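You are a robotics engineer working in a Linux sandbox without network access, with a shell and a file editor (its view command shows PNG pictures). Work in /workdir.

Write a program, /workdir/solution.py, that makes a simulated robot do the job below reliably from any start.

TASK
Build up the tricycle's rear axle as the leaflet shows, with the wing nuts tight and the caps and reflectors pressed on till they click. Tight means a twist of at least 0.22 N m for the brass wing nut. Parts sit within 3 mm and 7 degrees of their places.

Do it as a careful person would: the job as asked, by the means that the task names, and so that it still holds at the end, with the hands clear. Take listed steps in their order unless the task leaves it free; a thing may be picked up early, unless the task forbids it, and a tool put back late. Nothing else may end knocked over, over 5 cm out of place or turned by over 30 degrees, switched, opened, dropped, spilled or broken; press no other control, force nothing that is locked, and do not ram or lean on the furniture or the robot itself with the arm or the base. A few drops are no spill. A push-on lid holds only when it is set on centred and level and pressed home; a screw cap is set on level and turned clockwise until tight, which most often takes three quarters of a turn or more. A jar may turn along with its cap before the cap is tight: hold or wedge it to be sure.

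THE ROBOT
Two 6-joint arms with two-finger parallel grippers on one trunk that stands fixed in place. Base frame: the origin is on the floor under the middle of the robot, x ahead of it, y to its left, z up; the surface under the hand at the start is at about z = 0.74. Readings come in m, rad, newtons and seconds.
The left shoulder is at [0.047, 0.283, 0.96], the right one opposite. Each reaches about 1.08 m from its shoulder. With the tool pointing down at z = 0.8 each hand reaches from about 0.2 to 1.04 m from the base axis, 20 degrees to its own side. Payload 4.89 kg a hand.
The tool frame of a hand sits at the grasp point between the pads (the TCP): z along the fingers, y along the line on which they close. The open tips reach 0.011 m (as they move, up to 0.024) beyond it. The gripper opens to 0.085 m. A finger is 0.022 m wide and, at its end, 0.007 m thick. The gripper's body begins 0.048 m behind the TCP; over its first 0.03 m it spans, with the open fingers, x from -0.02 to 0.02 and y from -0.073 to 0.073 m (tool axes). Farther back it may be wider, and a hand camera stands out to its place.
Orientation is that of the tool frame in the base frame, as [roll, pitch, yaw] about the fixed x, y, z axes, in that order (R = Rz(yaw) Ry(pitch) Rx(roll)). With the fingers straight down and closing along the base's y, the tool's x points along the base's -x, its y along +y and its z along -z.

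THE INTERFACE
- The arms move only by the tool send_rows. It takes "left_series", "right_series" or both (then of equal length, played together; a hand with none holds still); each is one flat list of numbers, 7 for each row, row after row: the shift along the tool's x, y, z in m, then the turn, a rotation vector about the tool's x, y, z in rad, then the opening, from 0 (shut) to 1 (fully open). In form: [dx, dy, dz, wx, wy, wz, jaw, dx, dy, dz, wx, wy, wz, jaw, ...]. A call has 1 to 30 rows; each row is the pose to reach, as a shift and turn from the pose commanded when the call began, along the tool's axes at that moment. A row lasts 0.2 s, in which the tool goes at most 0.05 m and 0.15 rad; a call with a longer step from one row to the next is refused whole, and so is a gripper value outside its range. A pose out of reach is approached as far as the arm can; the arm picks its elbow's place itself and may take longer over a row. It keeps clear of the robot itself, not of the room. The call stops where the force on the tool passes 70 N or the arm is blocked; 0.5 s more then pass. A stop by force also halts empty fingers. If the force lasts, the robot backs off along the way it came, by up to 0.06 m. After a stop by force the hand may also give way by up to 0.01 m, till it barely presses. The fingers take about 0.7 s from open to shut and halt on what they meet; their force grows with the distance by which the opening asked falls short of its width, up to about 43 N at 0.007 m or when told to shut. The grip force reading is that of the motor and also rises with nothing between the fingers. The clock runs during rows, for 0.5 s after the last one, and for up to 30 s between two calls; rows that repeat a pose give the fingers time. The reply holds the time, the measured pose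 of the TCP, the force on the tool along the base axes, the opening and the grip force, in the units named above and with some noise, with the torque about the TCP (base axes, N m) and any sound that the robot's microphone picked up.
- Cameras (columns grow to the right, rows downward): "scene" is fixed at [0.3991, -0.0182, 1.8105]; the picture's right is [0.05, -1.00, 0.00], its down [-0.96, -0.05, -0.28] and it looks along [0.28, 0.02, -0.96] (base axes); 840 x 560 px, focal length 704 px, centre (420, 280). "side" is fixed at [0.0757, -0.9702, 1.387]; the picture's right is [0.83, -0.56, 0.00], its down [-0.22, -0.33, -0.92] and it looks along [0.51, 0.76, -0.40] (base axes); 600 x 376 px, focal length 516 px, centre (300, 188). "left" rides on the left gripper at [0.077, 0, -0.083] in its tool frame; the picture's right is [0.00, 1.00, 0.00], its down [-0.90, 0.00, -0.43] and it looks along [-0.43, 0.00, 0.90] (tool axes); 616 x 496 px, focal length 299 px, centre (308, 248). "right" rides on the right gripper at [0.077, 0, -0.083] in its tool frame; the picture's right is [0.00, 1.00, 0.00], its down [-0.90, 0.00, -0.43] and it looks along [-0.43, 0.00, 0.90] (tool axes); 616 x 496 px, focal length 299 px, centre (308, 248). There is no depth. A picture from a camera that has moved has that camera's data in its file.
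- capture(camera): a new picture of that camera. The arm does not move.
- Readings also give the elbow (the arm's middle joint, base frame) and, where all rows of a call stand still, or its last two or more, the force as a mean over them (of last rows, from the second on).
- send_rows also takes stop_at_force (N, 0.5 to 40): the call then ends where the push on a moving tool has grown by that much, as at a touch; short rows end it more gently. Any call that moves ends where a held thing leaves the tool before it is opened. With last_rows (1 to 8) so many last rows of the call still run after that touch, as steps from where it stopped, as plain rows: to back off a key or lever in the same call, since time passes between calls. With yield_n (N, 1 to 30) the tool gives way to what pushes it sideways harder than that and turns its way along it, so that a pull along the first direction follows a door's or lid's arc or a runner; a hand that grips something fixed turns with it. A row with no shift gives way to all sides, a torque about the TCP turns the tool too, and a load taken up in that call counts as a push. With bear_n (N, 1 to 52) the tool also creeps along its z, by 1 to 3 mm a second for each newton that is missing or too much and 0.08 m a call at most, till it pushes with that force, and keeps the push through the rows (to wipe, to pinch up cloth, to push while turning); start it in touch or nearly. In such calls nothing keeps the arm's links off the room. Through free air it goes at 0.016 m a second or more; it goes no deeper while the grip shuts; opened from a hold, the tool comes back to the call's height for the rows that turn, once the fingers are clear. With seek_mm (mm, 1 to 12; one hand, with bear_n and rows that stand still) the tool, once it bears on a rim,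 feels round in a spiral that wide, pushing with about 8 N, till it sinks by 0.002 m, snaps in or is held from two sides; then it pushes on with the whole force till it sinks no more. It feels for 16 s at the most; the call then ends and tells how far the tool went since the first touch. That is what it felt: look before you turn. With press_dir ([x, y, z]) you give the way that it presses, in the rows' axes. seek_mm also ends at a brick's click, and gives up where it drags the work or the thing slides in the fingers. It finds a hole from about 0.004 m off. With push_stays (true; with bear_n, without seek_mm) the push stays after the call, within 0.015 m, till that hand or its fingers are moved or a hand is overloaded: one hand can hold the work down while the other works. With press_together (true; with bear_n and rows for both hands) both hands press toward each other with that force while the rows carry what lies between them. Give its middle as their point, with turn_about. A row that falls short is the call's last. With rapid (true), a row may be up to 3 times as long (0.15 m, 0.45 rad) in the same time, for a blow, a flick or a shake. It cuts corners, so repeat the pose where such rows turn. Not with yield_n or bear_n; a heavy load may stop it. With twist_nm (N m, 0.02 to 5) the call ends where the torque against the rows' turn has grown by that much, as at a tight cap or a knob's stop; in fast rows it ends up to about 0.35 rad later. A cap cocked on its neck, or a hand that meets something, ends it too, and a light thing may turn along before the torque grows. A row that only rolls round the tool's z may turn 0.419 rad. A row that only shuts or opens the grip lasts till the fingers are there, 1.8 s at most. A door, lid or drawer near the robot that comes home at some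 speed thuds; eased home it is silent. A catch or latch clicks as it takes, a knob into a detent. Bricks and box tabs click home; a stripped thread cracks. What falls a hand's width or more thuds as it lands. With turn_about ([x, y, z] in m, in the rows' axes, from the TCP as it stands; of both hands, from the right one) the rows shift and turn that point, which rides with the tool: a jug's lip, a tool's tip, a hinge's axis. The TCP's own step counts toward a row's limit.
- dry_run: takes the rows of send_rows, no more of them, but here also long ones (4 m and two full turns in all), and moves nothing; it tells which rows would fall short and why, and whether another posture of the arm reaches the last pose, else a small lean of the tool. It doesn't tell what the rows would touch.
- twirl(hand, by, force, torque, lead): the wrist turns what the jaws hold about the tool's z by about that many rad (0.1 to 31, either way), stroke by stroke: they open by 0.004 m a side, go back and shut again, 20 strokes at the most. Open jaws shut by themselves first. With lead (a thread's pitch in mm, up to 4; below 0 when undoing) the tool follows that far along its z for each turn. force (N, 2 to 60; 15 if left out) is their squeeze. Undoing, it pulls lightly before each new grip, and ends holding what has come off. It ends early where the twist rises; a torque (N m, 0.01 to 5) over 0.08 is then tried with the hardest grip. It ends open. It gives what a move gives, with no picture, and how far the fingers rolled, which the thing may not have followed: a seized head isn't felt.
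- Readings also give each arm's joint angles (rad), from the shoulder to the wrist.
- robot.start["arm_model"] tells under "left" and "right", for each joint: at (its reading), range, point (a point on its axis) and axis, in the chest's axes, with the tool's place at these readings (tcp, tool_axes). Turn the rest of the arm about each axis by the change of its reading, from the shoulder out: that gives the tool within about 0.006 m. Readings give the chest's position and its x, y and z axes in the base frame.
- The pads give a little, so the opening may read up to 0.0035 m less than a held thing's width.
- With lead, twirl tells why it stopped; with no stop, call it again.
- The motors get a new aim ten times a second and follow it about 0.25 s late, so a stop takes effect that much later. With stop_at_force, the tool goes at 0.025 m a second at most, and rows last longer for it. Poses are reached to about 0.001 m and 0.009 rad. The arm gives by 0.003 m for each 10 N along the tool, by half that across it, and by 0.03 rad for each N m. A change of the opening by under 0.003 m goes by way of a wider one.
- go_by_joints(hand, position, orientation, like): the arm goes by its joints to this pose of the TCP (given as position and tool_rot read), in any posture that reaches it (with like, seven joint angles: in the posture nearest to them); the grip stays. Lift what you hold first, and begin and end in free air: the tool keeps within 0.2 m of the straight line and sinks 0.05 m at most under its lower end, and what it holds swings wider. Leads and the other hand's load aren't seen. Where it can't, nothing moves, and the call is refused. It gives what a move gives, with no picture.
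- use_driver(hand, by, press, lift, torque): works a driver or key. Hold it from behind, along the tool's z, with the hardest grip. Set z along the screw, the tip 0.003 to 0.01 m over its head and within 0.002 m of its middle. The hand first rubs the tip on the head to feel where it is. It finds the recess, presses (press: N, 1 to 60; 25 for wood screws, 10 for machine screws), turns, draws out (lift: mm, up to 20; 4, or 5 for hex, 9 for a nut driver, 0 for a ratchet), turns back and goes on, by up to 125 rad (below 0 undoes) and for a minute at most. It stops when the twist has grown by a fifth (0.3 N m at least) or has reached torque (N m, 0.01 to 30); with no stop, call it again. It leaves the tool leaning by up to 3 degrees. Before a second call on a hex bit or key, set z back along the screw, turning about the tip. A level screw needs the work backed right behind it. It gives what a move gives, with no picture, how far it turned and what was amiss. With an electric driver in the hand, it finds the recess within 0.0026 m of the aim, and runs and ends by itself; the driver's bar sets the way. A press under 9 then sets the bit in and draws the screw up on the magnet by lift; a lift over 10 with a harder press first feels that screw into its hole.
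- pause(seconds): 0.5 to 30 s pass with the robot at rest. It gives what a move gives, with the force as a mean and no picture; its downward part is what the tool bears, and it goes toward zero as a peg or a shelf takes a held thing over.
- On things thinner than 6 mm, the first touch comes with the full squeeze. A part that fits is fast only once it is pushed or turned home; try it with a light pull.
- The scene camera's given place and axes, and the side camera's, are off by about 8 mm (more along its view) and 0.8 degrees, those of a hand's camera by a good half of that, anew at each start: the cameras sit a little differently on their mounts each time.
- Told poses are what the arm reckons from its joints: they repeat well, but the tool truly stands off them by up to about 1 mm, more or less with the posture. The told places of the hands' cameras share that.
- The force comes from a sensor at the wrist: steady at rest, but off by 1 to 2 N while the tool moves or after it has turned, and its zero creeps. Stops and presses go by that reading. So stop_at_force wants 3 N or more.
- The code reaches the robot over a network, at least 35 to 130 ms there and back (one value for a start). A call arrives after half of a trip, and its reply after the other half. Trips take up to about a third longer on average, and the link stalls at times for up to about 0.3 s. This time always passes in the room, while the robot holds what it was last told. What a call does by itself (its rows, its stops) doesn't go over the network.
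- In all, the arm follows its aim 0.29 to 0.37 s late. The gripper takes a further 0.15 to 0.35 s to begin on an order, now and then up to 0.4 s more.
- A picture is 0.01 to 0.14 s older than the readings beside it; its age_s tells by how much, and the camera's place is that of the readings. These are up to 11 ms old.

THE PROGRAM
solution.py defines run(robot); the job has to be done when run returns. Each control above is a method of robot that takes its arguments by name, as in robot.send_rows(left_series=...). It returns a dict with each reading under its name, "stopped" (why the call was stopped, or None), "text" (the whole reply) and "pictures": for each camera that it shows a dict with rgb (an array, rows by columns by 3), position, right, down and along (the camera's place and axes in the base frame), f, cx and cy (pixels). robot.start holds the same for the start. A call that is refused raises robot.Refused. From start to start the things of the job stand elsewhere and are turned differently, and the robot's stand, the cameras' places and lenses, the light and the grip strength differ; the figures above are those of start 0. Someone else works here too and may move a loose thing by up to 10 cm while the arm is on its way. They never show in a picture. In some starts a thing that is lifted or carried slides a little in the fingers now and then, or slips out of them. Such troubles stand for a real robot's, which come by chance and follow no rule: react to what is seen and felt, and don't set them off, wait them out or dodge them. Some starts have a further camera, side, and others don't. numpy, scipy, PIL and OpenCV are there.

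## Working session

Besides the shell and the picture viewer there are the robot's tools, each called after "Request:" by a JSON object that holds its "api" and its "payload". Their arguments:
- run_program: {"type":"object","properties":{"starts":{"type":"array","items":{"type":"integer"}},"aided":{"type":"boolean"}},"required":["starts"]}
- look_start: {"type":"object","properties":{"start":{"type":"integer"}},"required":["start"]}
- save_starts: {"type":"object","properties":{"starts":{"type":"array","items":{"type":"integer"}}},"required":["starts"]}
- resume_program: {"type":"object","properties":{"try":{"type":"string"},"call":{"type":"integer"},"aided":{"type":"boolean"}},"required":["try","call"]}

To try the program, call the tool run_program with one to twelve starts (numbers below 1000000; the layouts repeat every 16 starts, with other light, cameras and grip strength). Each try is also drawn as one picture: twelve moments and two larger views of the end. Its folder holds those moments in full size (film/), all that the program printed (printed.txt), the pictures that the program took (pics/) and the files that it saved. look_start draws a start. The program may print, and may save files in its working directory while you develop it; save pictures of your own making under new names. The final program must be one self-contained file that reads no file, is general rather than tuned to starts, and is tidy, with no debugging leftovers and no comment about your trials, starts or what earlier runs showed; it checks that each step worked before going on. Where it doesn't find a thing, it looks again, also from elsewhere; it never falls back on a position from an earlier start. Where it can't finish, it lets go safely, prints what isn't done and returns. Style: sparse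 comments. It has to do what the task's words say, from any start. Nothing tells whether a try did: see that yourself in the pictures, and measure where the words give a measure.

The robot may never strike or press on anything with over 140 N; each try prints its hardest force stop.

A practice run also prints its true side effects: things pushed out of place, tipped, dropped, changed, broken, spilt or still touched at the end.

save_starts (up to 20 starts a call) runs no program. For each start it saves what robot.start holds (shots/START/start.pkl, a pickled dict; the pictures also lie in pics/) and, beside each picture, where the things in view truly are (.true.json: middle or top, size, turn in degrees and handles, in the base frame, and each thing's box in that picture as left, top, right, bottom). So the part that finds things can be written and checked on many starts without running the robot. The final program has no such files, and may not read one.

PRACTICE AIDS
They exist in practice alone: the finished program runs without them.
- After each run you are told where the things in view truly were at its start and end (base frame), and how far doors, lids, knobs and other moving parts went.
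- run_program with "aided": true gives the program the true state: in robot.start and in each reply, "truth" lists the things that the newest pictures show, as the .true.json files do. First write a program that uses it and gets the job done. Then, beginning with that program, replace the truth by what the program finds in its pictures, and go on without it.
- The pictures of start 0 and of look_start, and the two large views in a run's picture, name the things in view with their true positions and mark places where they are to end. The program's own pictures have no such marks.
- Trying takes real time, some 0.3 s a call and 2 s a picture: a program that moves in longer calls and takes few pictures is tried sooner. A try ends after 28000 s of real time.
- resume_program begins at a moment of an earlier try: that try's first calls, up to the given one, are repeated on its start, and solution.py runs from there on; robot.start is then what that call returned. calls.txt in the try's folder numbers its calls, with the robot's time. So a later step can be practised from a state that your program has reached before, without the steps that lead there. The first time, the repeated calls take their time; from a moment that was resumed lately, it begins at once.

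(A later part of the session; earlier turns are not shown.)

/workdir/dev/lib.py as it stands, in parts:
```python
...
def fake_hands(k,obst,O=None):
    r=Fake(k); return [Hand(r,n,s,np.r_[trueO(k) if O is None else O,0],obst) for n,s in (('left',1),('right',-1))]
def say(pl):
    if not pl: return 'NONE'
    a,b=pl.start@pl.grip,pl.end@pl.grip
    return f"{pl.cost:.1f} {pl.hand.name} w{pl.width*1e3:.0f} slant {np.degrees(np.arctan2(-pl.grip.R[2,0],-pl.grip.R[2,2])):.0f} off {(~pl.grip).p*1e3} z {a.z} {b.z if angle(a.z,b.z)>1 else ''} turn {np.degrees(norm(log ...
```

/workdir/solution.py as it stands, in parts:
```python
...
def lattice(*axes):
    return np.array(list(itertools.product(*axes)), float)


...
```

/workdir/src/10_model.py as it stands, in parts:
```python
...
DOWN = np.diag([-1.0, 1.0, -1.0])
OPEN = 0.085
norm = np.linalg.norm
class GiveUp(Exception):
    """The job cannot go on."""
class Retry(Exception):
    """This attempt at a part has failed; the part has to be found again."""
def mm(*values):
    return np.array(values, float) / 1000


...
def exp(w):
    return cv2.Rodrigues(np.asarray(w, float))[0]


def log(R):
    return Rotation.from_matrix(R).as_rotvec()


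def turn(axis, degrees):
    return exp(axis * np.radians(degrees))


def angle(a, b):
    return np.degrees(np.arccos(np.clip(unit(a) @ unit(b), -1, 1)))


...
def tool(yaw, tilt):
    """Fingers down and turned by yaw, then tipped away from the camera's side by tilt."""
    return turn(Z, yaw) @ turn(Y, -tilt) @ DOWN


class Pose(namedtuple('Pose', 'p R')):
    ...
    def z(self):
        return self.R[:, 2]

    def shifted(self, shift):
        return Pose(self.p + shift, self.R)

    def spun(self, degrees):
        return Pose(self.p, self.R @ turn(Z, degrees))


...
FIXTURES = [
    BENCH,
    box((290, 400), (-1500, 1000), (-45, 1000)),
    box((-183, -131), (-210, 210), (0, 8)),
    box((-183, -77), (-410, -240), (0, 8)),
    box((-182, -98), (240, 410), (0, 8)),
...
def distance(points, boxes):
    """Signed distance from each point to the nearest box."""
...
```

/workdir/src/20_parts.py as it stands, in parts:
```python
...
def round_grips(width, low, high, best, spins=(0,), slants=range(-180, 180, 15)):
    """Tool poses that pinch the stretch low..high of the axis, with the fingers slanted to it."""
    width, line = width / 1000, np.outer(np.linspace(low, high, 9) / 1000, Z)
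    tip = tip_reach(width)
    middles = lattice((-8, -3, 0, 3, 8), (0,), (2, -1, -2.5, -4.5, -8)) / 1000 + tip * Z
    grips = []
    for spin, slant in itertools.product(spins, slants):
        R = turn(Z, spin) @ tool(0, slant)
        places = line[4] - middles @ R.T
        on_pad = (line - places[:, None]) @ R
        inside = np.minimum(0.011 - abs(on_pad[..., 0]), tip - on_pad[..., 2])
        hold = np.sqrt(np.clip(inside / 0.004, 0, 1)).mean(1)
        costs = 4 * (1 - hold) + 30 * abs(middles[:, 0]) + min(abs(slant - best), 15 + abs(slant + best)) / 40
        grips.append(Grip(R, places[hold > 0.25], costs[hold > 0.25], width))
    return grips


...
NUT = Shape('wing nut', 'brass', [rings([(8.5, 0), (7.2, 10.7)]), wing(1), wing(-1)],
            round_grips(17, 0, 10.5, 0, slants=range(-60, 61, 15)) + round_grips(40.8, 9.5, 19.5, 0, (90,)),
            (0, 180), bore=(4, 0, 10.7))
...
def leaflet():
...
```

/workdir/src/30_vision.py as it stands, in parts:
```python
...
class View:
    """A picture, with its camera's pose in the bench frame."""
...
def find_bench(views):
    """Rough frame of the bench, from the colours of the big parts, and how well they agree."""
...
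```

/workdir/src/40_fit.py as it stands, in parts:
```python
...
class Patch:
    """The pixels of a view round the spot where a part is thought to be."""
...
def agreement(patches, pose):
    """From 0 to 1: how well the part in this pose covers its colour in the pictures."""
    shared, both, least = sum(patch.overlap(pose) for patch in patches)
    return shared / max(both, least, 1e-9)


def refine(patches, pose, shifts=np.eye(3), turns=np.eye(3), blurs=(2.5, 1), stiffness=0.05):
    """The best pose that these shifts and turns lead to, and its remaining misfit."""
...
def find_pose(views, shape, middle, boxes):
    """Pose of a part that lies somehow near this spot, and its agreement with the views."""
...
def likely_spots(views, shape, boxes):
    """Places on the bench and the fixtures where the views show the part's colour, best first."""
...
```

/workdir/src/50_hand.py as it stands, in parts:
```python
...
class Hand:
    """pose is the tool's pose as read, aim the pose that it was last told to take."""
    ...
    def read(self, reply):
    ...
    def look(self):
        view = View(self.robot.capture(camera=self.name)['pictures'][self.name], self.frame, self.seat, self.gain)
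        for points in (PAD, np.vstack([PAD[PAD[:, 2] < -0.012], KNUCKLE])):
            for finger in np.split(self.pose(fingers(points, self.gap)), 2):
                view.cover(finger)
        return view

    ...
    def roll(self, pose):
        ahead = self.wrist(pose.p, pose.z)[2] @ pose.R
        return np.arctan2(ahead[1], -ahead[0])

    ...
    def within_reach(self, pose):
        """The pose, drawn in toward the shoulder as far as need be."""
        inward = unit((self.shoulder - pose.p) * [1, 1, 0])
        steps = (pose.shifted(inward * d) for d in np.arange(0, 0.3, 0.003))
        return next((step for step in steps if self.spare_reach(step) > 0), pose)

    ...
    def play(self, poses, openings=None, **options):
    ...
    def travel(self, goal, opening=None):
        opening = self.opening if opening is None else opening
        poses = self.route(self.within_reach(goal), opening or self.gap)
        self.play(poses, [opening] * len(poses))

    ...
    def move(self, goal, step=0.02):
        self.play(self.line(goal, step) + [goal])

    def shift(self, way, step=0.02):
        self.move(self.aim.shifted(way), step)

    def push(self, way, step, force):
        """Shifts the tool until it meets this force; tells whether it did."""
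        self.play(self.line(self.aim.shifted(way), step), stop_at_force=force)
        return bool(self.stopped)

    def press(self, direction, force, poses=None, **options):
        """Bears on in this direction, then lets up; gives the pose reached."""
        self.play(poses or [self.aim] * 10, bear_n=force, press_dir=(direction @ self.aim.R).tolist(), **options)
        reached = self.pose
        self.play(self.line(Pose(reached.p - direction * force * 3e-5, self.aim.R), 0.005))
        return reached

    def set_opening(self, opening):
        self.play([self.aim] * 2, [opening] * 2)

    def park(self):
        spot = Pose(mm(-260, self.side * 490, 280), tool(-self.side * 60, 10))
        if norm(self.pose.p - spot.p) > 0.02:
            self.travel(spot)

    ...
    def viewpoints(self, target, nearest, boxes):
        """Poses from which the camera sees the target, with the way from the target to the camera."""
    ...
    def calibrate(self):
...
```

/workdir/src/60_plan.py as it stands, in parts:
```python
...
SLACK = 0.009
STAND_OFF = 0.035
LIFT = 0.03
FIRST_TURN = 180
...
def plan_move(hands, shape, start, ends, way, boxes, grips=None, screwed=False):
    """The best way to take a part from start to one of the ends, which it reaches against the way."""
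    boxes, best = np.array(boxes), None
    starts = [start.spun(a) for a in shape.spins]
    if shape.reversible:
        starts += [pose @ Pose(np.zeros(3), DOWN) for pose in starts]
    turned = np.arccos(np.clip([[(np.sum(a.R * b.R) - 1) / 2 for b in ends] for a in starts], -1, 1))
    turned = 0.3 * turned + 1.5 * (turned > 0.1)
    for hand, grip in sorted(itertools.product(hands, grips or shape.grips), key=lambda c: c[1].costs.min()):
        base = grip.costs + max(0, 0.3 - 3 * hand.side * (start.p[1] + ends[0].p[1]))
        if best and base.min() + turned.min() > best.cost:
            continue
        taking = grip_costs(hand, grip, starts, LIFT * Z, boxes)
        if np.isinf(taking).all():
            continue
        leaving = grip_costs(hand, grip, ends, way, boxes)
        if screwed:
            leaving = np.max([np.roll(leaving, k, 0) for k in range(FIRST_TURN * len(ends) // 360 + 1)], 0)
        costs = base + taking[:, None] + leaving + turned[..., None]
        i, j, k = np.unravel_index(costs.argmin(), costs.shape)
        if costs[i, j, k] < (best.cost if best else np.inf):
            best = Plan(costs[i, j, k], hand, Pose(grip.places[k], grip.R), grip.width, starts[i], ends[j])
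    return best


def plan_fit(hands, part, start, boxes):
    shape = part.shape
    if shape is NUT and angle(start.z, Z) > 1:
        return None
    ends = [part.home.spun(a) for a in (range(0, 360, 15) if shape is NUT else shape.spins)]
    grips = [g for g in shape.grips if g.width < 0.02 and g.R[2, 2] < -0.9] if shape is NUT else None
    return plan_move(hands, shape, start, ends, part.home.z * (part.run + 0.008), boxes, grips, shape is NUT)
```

```bash
cd /workdir && python - <<'EOF'
s=open('/workdir/src/60_plan.py').read()
s=s[:s.index('def plan_fit')]+'''def plan_fit(hands, part, start, boxes):
    shape, home = part.shape, part.home
    if shape is not NUT:
        return plan_move(hands, shape, start, [home.spun(a) for a in shape.spins], home.z * (part.run + 0.008), boxes)
    if angle(start.z, Z) < 1:
        ends = [home.shifted(part.run * Z).spun(a) for a in range(0, 360, 15)]
        grips = [grip for grip in shape.grips if grip.width < 0.02 and grip.R[2, 2] < -0.9]
        plan = plan_move(hands, shape, start, ends, 0.008 * Z, boxes, grips, screwed=True)
        return plan and plan._replace(end=plan.end.shifted(-part.run * Z))


def plan_regrip(hands, part, boxes, spots):
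    """A move to a free spot, ending in a better pose for the next grip if that can be done."""
    shape, start = part.shape, part.pose
    spots = [spot for spot in sorted(spots, key=lambda spot: norm(spot - start.p) + 3 * spot[2])
             if distance(spot, [b for b in boxes if b[1, 2] > spot[2] + 0.002])[0] > shape.radius + 0.012]
    for R, spot in itertools.product((part.home.R, start.R), spots):
        if R is start.R and (spot[2] > 0 or norm(spot - start.p) < 0.02):
            continue
        p = spot - Z * (shape.points @ R[2]).min()
        plan = plan_move(hands, shape, start, [Pose(p, turn(Z, a) @ R) for a in range(0, 360, 15)], LIFT * Z, boxes)
        if plan and (R is start.R or plan_fit(hands, part, plan.end, boxes)):
            return plan
'''
open('/workdir/src/60_plan.py','w').write(s)
EOF
cat > src/70_job.py <<'EOF'


# ---------------------------------------------------------------- the job

BENCH_SPOTS = [mm(x, y, 0) for x in (-30, 35) for y in (-252, 252)]
TIGHT = 0.3


class Job:
    def __init__(self, robot):
        self.robot, self.parts, self.hands, self.held = robot, leaflet(), [], None

    def obstacles(self, without=None):
        return FIXTURES + [b for part in self.parts if part.pose and part not in (without, self.held)
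                           for b in part.shape.boxes(part.pose)]

    def use(self, hand):
        for other in self.hands:
            if other is not hand:
                other.park()
        return hand

    def run(self):
        frame, _ = find_bench([View(self.robot.start['pictures'][name]) for name in ('scene', 'left', 'right')])
        self.hands = [Hand(self.robot, name, side, frame, self.obstacles) for name, side in (('left', 1), ('right', -1))]
        self.hands[0].calibrate()
        self.use(self.hands[1]).calibrate()
        first_wheel = next(part for part in self.parts if part.shape is WHEEL)
        for part in self.parts:
            if part is first_wheel:
                self.free_nuts()
            self.mount(part)
        for hand in self.hands:
            hand.park()

    # -- finding loose parts

    def inspect(self, part, spot):
        boxes, views, ways = self.obstacles(), [], []
        choices = [(hand, hand.viewpoints(spot, 0.15 + 1.3 * part.shape.radius, boxes)) for hand in self.hands]
        hand, options = max(choices, key=lambda choice: len(choice[1]) + 100 * choice[0].side * spot[1])
        self.use(hand)
        for _ in range(min(3, len(options))):
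            pose, way, _ = min(options, key=lambda option: option[2] + 12 * norm(log(hand.pose.R.T @ option[0].R))
                               + 150 * sum(np.exp(-angle(option[1], other) / 20) for other in ways))
            hand.travel(pose, OPEN)
            ways.append(way)
            views.append(hand.look())
        pose, agrees = find_pose(views, part.shape, spot, boxes)
        note('inspect', part.name, spot * 1e3, pose.p * 1e3, angle(pose.z, Z), agrees)
        sunk = distance(pose(part.shape.points), boxes).min()
        if agrees > 0.75 and abs(sunk) < 0.005:
            part.pose = pose.shifted(-Z * sunk)

    def find(self, part):
        last, part.pose = part.pose, None
        areas = [mm(x, y, 10) for x, y in ((-110, -200), (-90, -400), (140, -300), (-160, 0), (20, -170),
                                           (-110, 200), (20, 170), (120, 300), (100, -500))]
        for area in ([last.p * [1, 1, 0] + 0.01 * Z] if last else []) + areas:
            hand = self.use(self.hands[int(area[1] < 0.05)])
            options = hand.viewpoints(area, 0.3, self.obstacles())
            hand.travel(min(options, key=lambda option: option[2] + 12 * norm(log(hand.pose.R.T @ option[0].R)))[0], OPEN)
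            spots = likely_spots([hand.look()], part.shape, self.obstacles())
            note('spots', [(round(a, 2), p * 1e3) for a, p in spots[:4]])
            for score, spot in spots[:3]:
                if score > 0.3:
                    self.inspect(part, spot)
                    if part.pose:
                        return
        raise GiveUp(f'the {part.name} is nowhere to be seen')

    def free_nuts(self):
        """Moves a wing nut that would be out of reach behind the wheels."""
        built = [b + [[-0.008], [0.008]] for part in self.parts if part.home.z[1] for b in part.shape.boxes(part.home)]
        nuts = [part for part in self.parts if part.shape is NUT]
        for nut in nuts:
            self.find(nut)
        for nut in sorted(nuts, key=lambda nut: nut.pose.p[0]):
            for _ in range(4):
                later = self.obstacles(nut) + built
                if plan_fit(self.hands, nut, nut.pose, later) or plan_regrip(self.hands, nut, later, BENCH_SPOTS):
                    break
                plan = plan_regrip(self.hands, nut, self.obstacles(nut), BENCH_SPOTS)
                if not plan:
                    note('cannot free', nut.name)
                    break
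                try:
                    self.set_down(nut, self.pick(nut, plan))
                except Retry as trouble:
                    print(f'{nut.name}: {trouble}')
                    self.recover(nut)
                self.find(nut)

    # -- handling

    def mount(self, part):
        for _ in range(7):
            try:
                boxes = self.obstacles(part)
                plan = plan_fit(self.hands, part, part.pose, boxes)
                if plan:
                    self.fit(part, self.pick(part, plan))
                    part.done = True
                    return
                plan = plan_regrip(self.hands, part, boxes, BENCH_SPOTS + [mm(-8, 0, 124)])
                if not plan:
                    raise GiveUp(f'the {part.name} lies where the fingers cannot get at it')
                self.set_down(part, self.pick(part, plan))
            except Retry as trouble:
                print(f'{part.name}: {trouble}')
                self.recover(part)
            self.find(part)
        raise GiveUp(f'the {part.name} does not go on')

    def recover(self, part):
        for hand in self.hands:
            hand.load = None
        self.held = None

    def sight(self, hand, part, pose, shifts=(X, Y), turns=()):
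        """Where a new picture shows the part near this pose, and how well."""
        patches = [Patch(hand.look(), part.shape, pose(part.shape.middle), self.obstacles(part))]
        seen, _ = refine(patches, pose, shifts, turns)
        agrees = agreement(patches, seen)
        note('sight', part.name, (seen.p - pose.p) * 1e3, np.degrees(log(seen.R @ pose.R.T)), round(agrees, 2))
        return seen, agrees

    def pick(self, part, plan):
        note('plan', part.name, plan)
        hand, start = self.use(plan.hand), plan.start
        goal = start @ plan.grip
        hand.travel(goal.shifted(-STAND_OFF * goal.z), plan.width + SLACK)
        seen, agrees = self.sight(hand, part, start, turns=Z)
        if part.pose is not part.store:
            if agrees < 0.6 or norm(seen.p - start.p) > 0.004:
                raise Retry('it is not where it was')
            start = seen
            goal = start @ plan.grip
            hand.move(hand.within_reach(goal.shifted(-0.8 * STAND_OFF * goal.z)))
        if hand.push(goal.p - hand.aim.p, 0.003, 5):
            hand.shift(-0.001 * goal.z)
            if norm(hand.aim.p - goal.p) > 0.0035:
                hand.shift(-STAND_OFF * goal.z)
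                raise Retry('a finger has met something')
        hand.set_opening(0)
        note('gripped', (hand.pose.p - goal.p) * 1e3, hand.gap, hand.force)
        if not -0.004 < hand.gap - plan.width < 0.002:
            self.let_go(hand, plan)
            raise Retry('the fingers have missed it')
        in_hand = ~hand.pose @ start
        grip = ~Pose(in_hand.p * [1, 0, 1], plan.grip.R.T)
        self.held, hand.load, hand.held_gap = part, (~grip)(np.vstack(part.shape.cells)), hand.gap
        hand.move(hand.within_reach(hand.aim.shifted(LIFT * Z)), 0.005)
        return plan._replace(grip=grip)

    def let_go(self, hand, plan):
        self.held = hand.load = None
        hand.set_opening(max(plan.width, hand.gap) + SLACK)
        hand.move(hand.within_reach(hand.aim.shifted(-STAND_OFF * hand.aim.z)), 0.01)

    def set_down(self, part, plan):
        hand = plan.hand
        hand.travel((plan.end @ plan.grip).shifted(0.018 * Z))
        hand.push(-0.021 * Z, 0.0015, 4)
        part.pose = hand.pose @ ~plan.grip
        note('set down', part.pose.p * 1e3, bool(hand.stopped))
        self.let_go(hand, plan)

    def fit(self, part, plan):
        hand, out = plan.hand, part.home.z

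        def short(pose=None):
            return ((pose or hand.pose).p - goal.p) @ out

        goal = plan.end @ plan.grip
        hand.travel(goal.shifted(out * (part.run + 0.014)))
        self.sight(hand, part, hand.pose @ ~plan.grip, shifts=hand.pose.z, turns=hand.pose.R[:, 1])
        hand.move(goal.shifted(out * (part.run + 0.005)))
        hand.heard = ''
        if hand.push(-out * 0.01, 0.001, 4) and part.shape not in (NUT, REFLECTOR):
            note('rim', (hand.pose.p - goal.p) * 1e3)
            hand.press(-out, 8, seek_mm=4)
            note('sought', (hand.pose.p - goal.p) * 1e3)
        if part.shape is NUT:
            self.start_thread(part, plan)
        elif part.shape is not REFLECTOR and short() > 0.001:
            hand.push(-out * (short() + 0.003), 0.004, 5)
        note('pushed', (hand.pose.p - goal.p) * 1e3, hand.force, hand.heard)
        if part.shape in (CAP, REFLECTOR):
            hand.press(-out, 15 if part.shape is CAP else 30)
            note('pressed', (hand.pose.p - goal.p) * 1e3, hand.force, hand.heard)
        if part.shape is not NUT and abs(short()) > 0.003:
            raise GiveUp(f'the {part.name} does not go home')
        part.pose = plan.end
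        self.let_go(hand, plan)
        if part.shape is NUT:
            self.tighten(hand, part)
        self.sight(hand, part, part.pose)

    def start_thread(self, part, plan):
        hand = plan.hand
        nut = hand.aim @ ~plan.grip
        note('on stud', (hand.pose @ ~plan.grip).p * 1e3)
        hand.press(-Z, 5, [nut.spun(-a) @ plan.grip for a in np.linspace(0, FIRST_TURN, 25)[1:]])
        note('turned', (hand.pose @ ~plan.grip).p * 1e3, hand.force)
        caught = hand.push(0.004 * Z, 0.0005, 3)
        note('pull', caught, (hand.pose @ ~plan.grip).p * 1e3)
        if not caught:
            raise GiveUp(f'the {part.name} does not catch the thread')

    def tighten(self, hand, part):
        """The half-open fingers drive the wings like a fork, half a turn at a stroke."""
        wide, fork, lag = 0.052, 0.021, 36
        wings = np.degrees(np.arctan2(-hand.pose.R[0, 1], hand.pose.R[1, 1]))
        above = part.home.p + 0.031 * Z

        def at(yaw):
            return Pose(above, tool(yaw, 0))

        def stroke(start, end, step):
            return [at(yaw) for yaw in np.linspace(start, end, int(abs(end - start) / step) + 2)[1:]]

        def first(yaw):
            return min((yaw, yaw + 180), key=lambda a: abs(hand.roll(at(a - 110))))

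        start = first(wings)
        hand.travel(at(start).shifted(0.03 * Z), wide)
        hand.move(at(start), 0.01)
        for k in range(18):
            hand.set_opening(fork)
            hand.play(stroke(start, start - 180 - lag, 20 if k < 8 else 8), twist_nm=0.08)
            note('stroke', k, hand.torque, hand.force, hand.gap, (hand.pose.p - above) * 1e3, hand.stopped)
            if hand.stopped:
                break
            poses = [hand.aim] + stroke(start - 180 - lag, start, 23)
            hand.play(poses, [wide] * len(poses))
        for _ in range(20):
            hand.play([hand.aim.spun(2)])
            note('tight', hand.torque[2], hand.heard)
            if hand.torque[2] > TIGHT:
                break
        part.pose = Pose(part.home.p, turn(Z, lag) @ hand.pose.R @ DOWN)
        hand.play([hand.aim.spun(-18), hand.aim.spun(-lag)])
        hand.move(hand.within_reach(hand.aim.shifted(STAND_OFF * Z)), 0.01)


def run(robot):
    job = Job(robot)
    try:
        job.run()
    except (GiveUp, Retry, robot.Refused) as trouble:
        print(f'Stopped: {trouble}.')
    undone = [part.name for part in job.parts if not part.done]
    print(f"Not done: {', '.join(undone)}." if undone else 'The rear axle is built up.')
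EOF
cat > dev/rec.py <<'EOF'

import pickle, time, json, inspect, sys
np.set_printoptions(precision=1, suppress=True, linewidth=200)
_look, _shots, _jobs, _log = Hand.look, [], [], open('log.txt', 'w')
def _say(pl):
    a, b = pl.start @ pl.grip, pl.end @ pl.grip
    return f"{pl.cost:.1f} {pl.hand.name} w{pl.width*1e3:.0f} off {(~pl.grip).p*1e3} tilt {angle(a.z,-Z):.0f}>{angle(b.z,-Z):.0f} turn {np.degrees(norm(log(a.R.T@b.R))):.0f} to {pl.end.p*1e3}"
def note(*a):
    t = max([h.reply['t'] for h in _jobs[0].hands] + [0])
    _log.write(f'{t:6.1f} ' + ' '.join(_say(x) if isinstance(x, Plan) else f'{x:.4g}' if isinstance(x, (float, np.floating)) else str(x)[:200] for x in a) + '\n'); _log.flush()
_print = print
def print(*a):
    _print(*a); note('PRINT', *a)
_init = Job.__init__
def _job_init(self, robot):
    _init(self, robot); _jobs.append(self)
    cap = robot.capture
    class R:
        def __getattr__(s, k): return getattr(robot, k)
        def capture(s, **kw):
            r = cap(**kw); self.truth = r.get('truth'); return r
    self.robot = R()
Job.__init__ = _job_init
def _saving_look(self, *a, **k):
    v = _look(self, *a, **k)
    f = sys._getframe(1); who = []; part = pose = None
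    while f and len(who) < 4:
        who.append(f.f_code.co_name)
        if part is None: part = f.f_locals.get('part')
        if pose is None and f.f_code.co_name == 'sight': pose = tuple(f.f_locals['pose'])
        f = f.f_back
    job = _jobs[0]
    _shots.append(dict(n=len(_shots), hand=self.name, who=who, part=job.parts.index(part) if part in job.parts else None, expect=pose, p=self.pose.p, R=self.pose.R, gap=self.gap, frame=self.frame, seat=self.seat, gain=self.gain,
                       poses=[q.pose and tuple(q.pose) for q in job.parts], truth=job.truth, t=self.reply['t'], tag=''))
    pickle.dump(_shots, open('shots.pkl', 'wb'))
    return v
Hand.look = _saving_look
_cal = Hand.calibrate
def _calibrate(self):
    r = _cal(self); note('frame', self.name, self.frame * 1e3, self.seat * 1e3); return r
Hand.calibrate = _calibrate
EOF
cat > dev/p4.py <<'EOF'
exec(open('/workdir/dev/lib.py').read())
def nut(mid,tilt,yaw):
    R=turn(Z,yaw)@turn(X,tilt); P=Pose(mm(*mid)-R@NUT.middle,R); return P.shifted(-Z*distance(P(NUT.points),FIXTURES).min())
C=[(0,(21,-188,11),0,147),(0,(-204,-14,11),0,52),(3,(-81,-145,11),0,74),(3,(-30,-150,11),0,90),(2,(178,-261,11),0,31),(4,(-214,-304,7),120,103),(4,(-214,-304,7),120,283),(9,(-151,-231,10),83,-3),(9,(-151,-231,10),83,177),(13,(-48,-126,11),0,81),(1,(19,-155,11),0,0),(15,(-143,-327,19),0,85),(11,(18,-425,11),0,120)]
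for k,mid,tilt,yaw in C:
    parts=leaflet(); H=fake_hands(k,None); N=parts[14]; N.pose=nut(mid,tilt,yaw)
    bx=lambda:FIXTURES+[b for q in parts if q.pose and q is not N for b in q.shape.boxes(q.pose)]
    for p in parts[:4]: p.pose=p.home
    now=bx()
    for p in parts[:13]: p.pose=p.home
    t=time.time(); print(k,mid,tilt,yaw,end=' ')
    pl=plan_fit(H,N,N.pose,bx())
    if not pl:
        print('regrip',end=' '); pl=plan_regrip(H,N,bx(),BENCH_SPOTS+[mm(-8,0,124)])
    if not pl:
        print('early',end=' '); pl=plan_regrip(H,N,now,BENCH_SPOTS)
    print(f'{time.time()-t:.0f}s',say(pl),pl and pl.end.p*1e3, pl and round(angle(pl.end.z,Z)))
EOF
python dev/p4.py
```

```text
0 (21, -188, 11) 0 147 regrip 1s 3.4 right w41 slant -45 off [-13.25  -0.    27.9 ] z [ 0.39  0.59 -0.71] [ 0.35  0.61 -0.71] turn 3 spare 241 234 [  35. -252.    0.] 0
0 (-204, -14, 11) 0 52 1s 4.4 right w17 slant -0 off [-8.    0.   26.97] z [ 0.  0. -1.]  turn 7 spare 238 75 [ -3. -58. 124.] 0
3 (-81, -145, 11) 0 74 regrip 1s 10.7 left w17 slant 30 off [ 5.63  0.   27.77] z [ 0.14  0.48 -0.87] [ 0.48 -0.13 -0.87] turn 89 spare 16 167 [ 35. 252.   0.] 0
3 (-30, -150, 11) 0 90 regrip early 1s 5.0 left w41 slant -45 off [-13.25  -0.    27.9 ] z [ 0.71 -0.   -0.71] [ 0.68 -0.18 -0.71] turn 15 spare 135 264 [-30. 252.   0.] 0
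2 (178, -261, 11) 0 31 regrip 1s 6.3 right w17 slant -45 off [-11.71   0.    26.94] z [ 0.61  0.36 -0.71]  turn 1 spare 130 272 [  35. -252.    0.] 0
4 (-214, -304, 7) 120 103 regrip 1s 8.8 left w41 slant -135 off [-13.25  -0.    10.9 ] z [ 0.25  0.06 -0.97]  turn 0 spare 137 31 [ -30.   -252.     12.93] 120
4 (-214, -304, 7) 120 283 regrip 1s 9.9 right w41 slant -30 off [ 0.75 -0.   32.21] z [ 0.97  0.22 -0.  ] [-0.25  0.43 -0.87] turn 133 spare 352 73 [ -30. -252.    0.] 0
9 (-151, -231, 10) 83 -3 regrip 3s 12.6 right w41 slant -75 off [-11.01   0.    24.9 ] z [ 0.01  0.14 -0.99] [ 0.93 -0.25 -0.26] turn 109 spare 272 72 [ -8.   0. 124.] 0
9 (-151, -231, 10) 83 177 regrip 1s 6.5 right w41 slant -60 off [-15.56   0.    24.9 ] z [-0.02 -0.39 -0.92] [ 0.    0.87 -0.5 ] turn 83 spare 187 210 [ -30. -252.    0.] 0
13 (-48, -126, 11) 0 81 regrip 1s 7.3 right w41 slant 45 off [10.25  0.   29.9 ] z [ 0.7  -0.11 -0.71] [ 0.68 -0.18 -0.71] turn 6 spare 275 309 [ -30. -252.    0.] 0
1 (19, -155, 11) 0 0 regrip early 1s NONE None None
15 (-143, -327, 19) 0 85 1s 2.3 right w17 slant -0 off [ 0.    0.   26.97] z [ 0.  0. -1.]  turn 5 spare 316 67 [ -3. -58. 124.] 0
11 (18, -425, 11) 0 120 0s 2.4 right w17 slant -0 off [ 0.    0.   26.97] z [ 0.  0. -1.]  turn 0 spare 163 42 [ -3. -58. 124.] 0
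```

```bash
cd /workdir && python - <<'EOF'
s=open('/workdir/src/20_parts.py').read()
s=s.replace("""        costs = 4 * (1 - hold) + 30 * abs(middles[:, 0]) + min(abs(slant - best), 15 + abs(slant + best)) / 40
""","""        costs = 4 * (1 - hold) + 30 * abs(middles[:, 0]) + (spin % 90 > 0)
        if best is not None:
            costs += min(abs(slant - best), 15 + abs(slant + best)) / 40
""")
s=s.replace("""round_grips(17, 0, 10.5, 0, slants=range(-60, 61, 15)) + round_grips(40.8, 9.5, 19.5, 0, (90,)),""","""round_grips(17, 0, 10.5, None, (-20, 0, 20), np.arange(-60, 61, 7.5))
            + round_grips(40.8, 9.5, 19.5, None, (90,), np.arange(-180, 180, 7.5)),""")
open('/workdir/src/20_parts.py','w').write(s)
s=open('/workdir/src/60_plan.py').read()
s=s.replace("1.5 * (turned > 0.1)","1.5 * (turned > 0.1) * (shape is not NUT)")
s=s.replace("grip.R[2, 2] < -0.9]","grip.R[2, 2] < -0.95]")
s=s[:s.index('def plan_regrip')]+'''def plan_regrip(hands, part, boxes, spots):
    """A move to a free spot, ending in a better pose for the next grip if that can be done."""
    shape, start, plans = part.shape, part.pose, []
    for spot, upright in itertools.product(spots, (True, False)):
        free = distance(spot, [b for b in boxes if b[1, 2] > spot[2] + 0.002])[0] > shape.radius + 0.012
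        if free and (upright or spot[2] == 0 and norm(spot - start.p) > 0.03 and angle(start.z, part.home.z) > 1):
            R = part.home.R if upright else start.R
            ends = [Pose(spot - Z * (shape.points @ R[2]).min(), turn(Z, a) @ R) for a in range(0, 360, 30)]
            plan = plan_move(hands, shape, start, ends, LIFT * Z, boxes)
            if plan:
                plans.append((plan.cost + 3 * norm(spot - start.p) + 4 * (not upright), upright, plan))
    for _, upright, plan in sorted(plans, key=lambda entry: entry[0]):
        if not upright or plan_fit(hands, part, plan.end, boxes):
            return plan
'''
open('/workdir/src/60_plan.py','w').write(s)
s=open('/workdir/src/70_job.py').read()
s=s.replace("""        wings = np.degrees(np.arctan2(-hand.pose.R[0, 1], hand.pose.R[1, 1]))
""","""        wings = np.degrees(np.arctan2(part.pose.R[1, 0], part.pose.R[0, 0]))
""")
open('/workdir/src/70_job.py','w').write(s)
EOF
python dev/p4.py
```

```text
0 (21, -188, 11) 0 147 regrip 5s 1.8 right w41 slant -38 off [-11.83  -0.    25.65] z [ 0.33  0.51 -0.79] [ 0.3   0.53 -0.79] turn 3 spare 227 221 [  35. -252.    0.] 0
0 (-204, -14, 11) 0 52 7s 2.9 right w17 slant -0 off [-8.    0.   26.97] z [ 0.  0. -1.]  turn 7 spare 238 75 [ -3. -58. 124.] 0
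3 (-81, -145, 11) 0 74 regrip 6s 3.0 right w41 slant -53 off [-14.5   -0.    26.48] z [ 0.76 -0.22 -0.61] [ 0.79 -0.   -0.61] turn 16 spare 159 53 [ -8.   0. 124.] 0
3 (-30, -150, 11) 0 90 regrip early 5s 2.2 left w41 slant -38 off [-8.83 -0.   29.15] z [ 0.61 -0.   -0.79] [ 0.53 -0.3  -0.79] turn 30 spare 126 241 [-30. 252.   0.] 0
2 (178, -261, 11) 0 31 0s 5.4 right w17 slant 15 off [ 1.36 -0.   28.29] z [ 0.16  0.2  -0.97] [-0.09  0.24 -0.97] turn 59 spare 38 76 [ -3. -58. 124.] 0
4 (-214, -304, 7) 120 103 regrip 5s 2.4 left w41 slant -120 off [-12.56  -0.    12.4 ] z [-0. -0. -1.]  turn 30 spare 104 157 [-30.   252.    12.93] 120
4 (-214, -304, 7) 120 283 regrip 8s 1.8 right w41 slant -120 off [-12.56  -0.    12.4 ] z [ 0.  0. -1.]  turn 0 spare 301 118 [ -30.   -252.     12.93] 120
9 (-151, -231, 10) 83 -3 regrip 8s 2.4 right w41 slant -98 off [-14.38  -0.    17.76] z [-0.01 -0.25 -0.97] [ 0.11 -0.22 -0.97] turn 30 spare 216 154 [ -30.   -252.      8.44] 83
9 (-151, -231, 10) 83 177 regrip 10s 3.5 right w41 slant -60 off [-15.56   0.    24.9 ] z [-0.02 -0.39 -0.92] [ 0.    0.87 -0.5 ] turn 83 spare 187 210 [ -30. -252.    0.] 0
13 (-48, -126, 11) 0 81 regrip 8s 4.5 right w41 slant 45 off [10.25  0.   29.9 ] z [ 0.7  -0.11 -0.71] [ 0.71 -0.   -0.71] turn 9 spare 275 189 [ -8.   0. 124.] 0
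1 (19, -155, 11) 0 0 regrip early 4s 6.3 left w17 slant -45 off [-11.71  -0.    26.94] z [ 0.66  0.24 -0.71]  turn 0 spare 38 310 [-30. 252.   0.] 0
15 (-143, -327, 19) 0 85 4s 2.3 right w17 slant -0 off [ 0.    0.   26.97] z [ 0.  0. -1.]  turn 5 spare 316 67 [ -3. -58. 124.] 0
11 (18, -425, 11) 0 120 3s 2.4 right w17 slant -0 off [ 0.    0.   26.97] z [ 0.  0. -1.]  turn 0 spare 163 42 [ -3. -58. 124.] 0
```

```bash
cd /workdir && python - <<'EOF'
s=open('/workdir/src/60_plan.py').read()
s=s[:s.index('def plan_regrip')]+'''def plan_regrip(hands, part, boxes, spots):
    """A move to a free spot: set up for the next grip, or else with its top toward the robot."""
    shape, start, plans = part.shape, part.pose, []
    turned_round = turn(Z, 180 - np.degrees(np.arctan2(start.z[1], start.z[0]))) @ start.R
    choices = [(0, [turn(Z, a) @ part.home.R for a in range(0, 360, 30)])]
    if angle(start.z, part.home.z) > 1:
        choices.append((4 + 20 * (norm(spots - start.p, axis=1).min() < 0.03), [turned_round]))
    for spot, (detour, turns) in itertools.product(spots, choices):
        if distance(spot, [b for b in boxes if b[1, 2] > spot[2] + 0.002])[0] > shape.radius + 0.012:
            ends = [Pose(spot - Z * (shape.points @ R[2]).min(), R) for R in turns]
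            plan = plan_move(hands, shape, start, ends, LIFT * Z, boxes)
            if plan:
                plans.append((plan.cost + 3 * norm(spot - start.p) + detour, detour, plan))
    for _, detour, plan in sorted(plans, key=lambda entry: entry[0]):
        if detour or plan_fit(hands, part, plan.end, boxes):
            return plan
'''
open('/workdir/src/60_plan.py','w').write(s)
s=open('/workdir/src/70_job.py').read()
s=s.replace("BENCH_SPOTS = [mm(x, y, 0) for x in (-30, 35) for y in (-252, 252)]","BENCH_SPOTS = lattice((-30, 35), (-252, 252), (0,)) / 1000\nTREAD_SPOT = mm(-8, 0, 124)")
s=s.replace("BENCH_SPOTS + [mm(-8, 0, 124)]","np.vstack([BENCH_SPOTS, TREAD_SPOT])")
s=s.replace("""                later = self.obstacles(nut) + built
                if plan_fit(self.hands, nut, nut.pose, later) or plan_regrip(self.hands, nut, later, BENCH_SPOTS):
                    break
""","""                later = plan_fit(self.hands, nut, nut.pose, self.obstacles(nut) + built)
                if later and later.cost < 4.5 or norm(BENCH_SPOTS - nut.pose.p, axis=1).min() < 0.03:
                    break
""")
open('/workdir/src/70_job.py','w').write(s)
EOF
cat src/*.py dev/rec.py > solution.py
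```

```text
(no output)
```

Request:
{"api": "run_program", "payload": {"starts": [32,35], "aided": true}}

```text
start 32: the program ran to its end; ended at 89 s after 45 calls; force stops 0; side effects: axle spacer is still touched; picture: runs/013_start32/film.png
truly, at the start (base frame, m): axle spacer middle [0.643, 0.08, 0.757], turned 0.0 degrees; axle washer middle [0.643, 0.13, 0.763], turned 0.0 degrees; axle washer middle [0.643, 0.17, 0.763], turned 0.0 degrees; repainted wheel middle [0.85, 0.39, 0.82], turned 0.0 degrees; linch pin middle [0.7, -0.235, 0.772], turned -90.0 degrees; axle spacer middle [0.643, 0.0, 0.757], turned 0.0 degrees; axle washer middle [0.643, -0.05, 0.763], turned 0.0 degrees; axle washer middle [0.643, -0.09, 0.763], turned 0.0 degrees; repainted wheel middle [0.85, -0.31, 0.82], turned 0.0 degrees; linch pin middle [0.7, -0.335, 0.772], turned -90.0 degrees; rubber tread middle [0.66, 0.365, 0.764], turned -90.0 degrees; axle cap middle [0.643, 0.219, 0.762], turned 0.0 degrees; tail reflector middle [0.642, -0.23, 0.761], turned -90.0 degrees; brass wing nut middle [0.821, -0.148, 0.751], turned 147.0 degrees; axle cap middle [0.643, -0.14, 0.762], turned 0.0 degrees; tail reflector middle [0.642, -0.34, 0.761], turned -90.0 degrees
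truly, at the end (base frame, m): axle spacer middle [0.797, 0.169, 0.84], turned 1.0 degrees; axle washer middle [0.643, 0.13, 0.763], turned 0.0 degrees; axle washer middle [0.643, 0.17, 0.763], turned 0.0 degrees; repainted wheel middle [0.85, 0.39, 0.82], turned 0.0 degrees; linch pin middle [0.7, -0.235, 0.772], turned -90.0 degrees; axle spacer middle [0.797, -0.057, 0.84], turned 0.0 degrees; axle washer middle [0.643, -0.05, 0.763], turned 0.0 degrees; axle washer middle [0.643, -0.09, 0.763], turned 0.0 degrees; repainted wheel middle [0.85, -0.31, 0.82], turned 0.0 degrees; linch pin middle [0.7, -0.335, 0.772], turned -90.0 degrees; rubber tread middle [0.66, 0.365, 0.764], turned -90.0 degrees; axle cap middle [0.643, 0.219, 0.762], turned 0.0 degrees; tail reflector middle [0.642, -0.23, 0.761], turned -90.0 degrees; brass wing nut middle [0.821, -0.148, 0.751], turned 147.0 degrees; axle cap middle [0.643, -0.14, 0.762], turned 0.0 degrees; tail reflector middle [0.642, -0.34, 0.761], turned -90.0 degrees
Stopped: the left spacer does not go home.
Not done: left spacer, left washer, right washer, right wheel, left wheel, left washer, right washer, right linch pin, left linch pin, left cap, right cap, left tread, left wing nut, right wing nut, right reflector, left reflector.

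start 35: the program ran to its end; ended at 934 s after 432 calls; force stops 0; side effects: none; picture: runs/013_start35/film.png
truly, at the start (base frame, m): axle spacer middle [0.743, 0.18, 0.757], turned 0.0 degrees; axle washer middle [0.743, 0.23, 0.763], turned 0.0 degrees; axle washer middle [0.743, 0.27, 0.763], turned 0.0 degrees; repainted wheel middle [0.95, 0.49, 0.82], turned 0.0 degrees; linch pin middle [0.8, -0.135, 0.772], turned -90.0 degrees; axle spacer middle [0.743, 0.1, 0.757], turned 0.0 degrees; axle washer middle [0.743, 0.05, 0.763], turned 0.0 degrees; axle washer middle [0.743, 0.01, 0.763], turned 0.0 degrees; repainted wheel middle [0.95, -0.21, 0.82], turned 0.0 degrees; linch pin middle [0.8, -0.235, 0.772], turned -90.0 degrees; rubber tread middle [0.76, 0.465, 0.764], turned -90.0 degrees; axle cap middle [0.743, 0.319, 0.762], turned 0.0 degrees; tail reflector middle [0.742, -0.13, 0.761], turned -90.0 degrees; brass wing nut middle [0.819, -0.005, 0.751], turned -106.0 degrees; axle cap middle [0.743, -0.04, 0.762], turned 0.0 degrees; tail reflector middle [0.742, -0.24, 0.761], turned -90.0 degrees
truly, at the end (base frame, m): axle spacer middle [0.897, 0.237, 0.84], turned 0.0 degrees; axle washer middle [0.897, 0.25, 0.84], turned 0.0 degrees; axle washer middle [0.897, 0.29, 0.84], turned 0.0 degrees; repainted wheel middle [0.897, 0.27, 0.839], turned 0.0 degrees; linch pin middle [0.898, 0.298, 0.846], turned -90.0 degrees; axle spacer middle [0.897, 0.043, 0.84], turned 0.0 degrees; axle washer middle [0.897, 0.029, 0.84], turned 0.0 degrees; axle washer middle [0.897, -0.011, 0.84], turned 0.0 degrees; repainted wheel middle [0.897, 0.009, 0.839], turned 0.0 degrees; linch pin middle [0.898, -0.018,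 0.846], turned -90.0 degrees; rubber tread middle [0.896, 0.139, 0.861], turned -90.0 degrees; axle cap middle [0.897, 0.313, 0.84], turned 0.0 degrees; tail reflector middle [0.742, -0.13, 0.761], turned -90.0 degrees; brass wing nut middle [0.873, 0.392, 0.751], turned -93.0 degrees; axle cap middle [0.897, -0.033, 0.84], turned 0.0 degrees; tail reflector middle [0.742, -0.24, 0.761], turned -90.0 degrees
left wing nut: it is not where it was
left wing nut: the left hand was stopped: stopped in row 2 (left hand): the held thing left the tool; the commanded pose is now the measured one
left wing nut: the part has slipped in the left hand
left wing nut: the part has slipped in the left hand
left wing nut: the part has slipped in the left hand
left wing nut: the part has slipped in the left hand
left wing nut: the part has slipped in the left hand
Stopped: the left wing nut does not go on.
Not done: left wing nut, right wing nut, right reflector, left reflector.
```

```bash
cd /workdir; cut -c1-190 runs/013_start32/log.txt | tail -70
```

```text
  16.2 frame left [800.5  38.8 741.1  -2.2] [ 0.4 -4.4 13.2 -0.7  3.9 -2.2]
  34.2 frame right [800.5  38.5 740.2  -1.2] [ -1.   -1.8 -10.4   3.7   3.9   4.8]
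  34.2 plan right spacer 2.8 right w17 off [-3.   0.  21.7] tilt 0>0 turn 0 to [ -3. -97. 100.]
  38.2 sight right spacer [-1.3  1.   0. ] [ 0.  -0.   1.3] 0.79
  43.1 gripped [ 0.2  0.3 -0. ] 0.0165 [-0.1 -0.   0.4]
  48.6 sight right spacer [-0.  -0.   2.5] [-31.7  -0.   -0. ] 0.87
  58.4 pushed [-0.2 -0.1 -0.1] [-0.8 -1.1  0. ] 
  61.7 sight right spacer [ 0.4 -2.3  0. ] [0. 0. 0.] 0.58
  61.7 plan left spacer 2.8 left w17 off [-3.   0.  21.7] tilt 0>0 turn 0 to [ -3.  97. 100.]
  70.1 sight left spacer [-0.6 -0.9  0. ] [-0. -0.  4.] 0.81
  75.0 gripped [ 0.7  0.  -0. ] 0.0165 [-2.1 -0.4  0.8]
  80.5 sight left spacer [-0.  -0.   3.2] [23.2  0.   0.1] 0.85
  88.5 pushed [ 0.1 32.5 -0.2] [-2.1 -1.2 -1.7] 
  88.5 PRINT Stopped: the left spacer does not go home.
  88.5 PRINT Not done: left spacer, left washer, right washer, right wheel, left wheel, left washer, right washer, right linch pin, left linch pin, left cap, right cap, left tread, left wing
```

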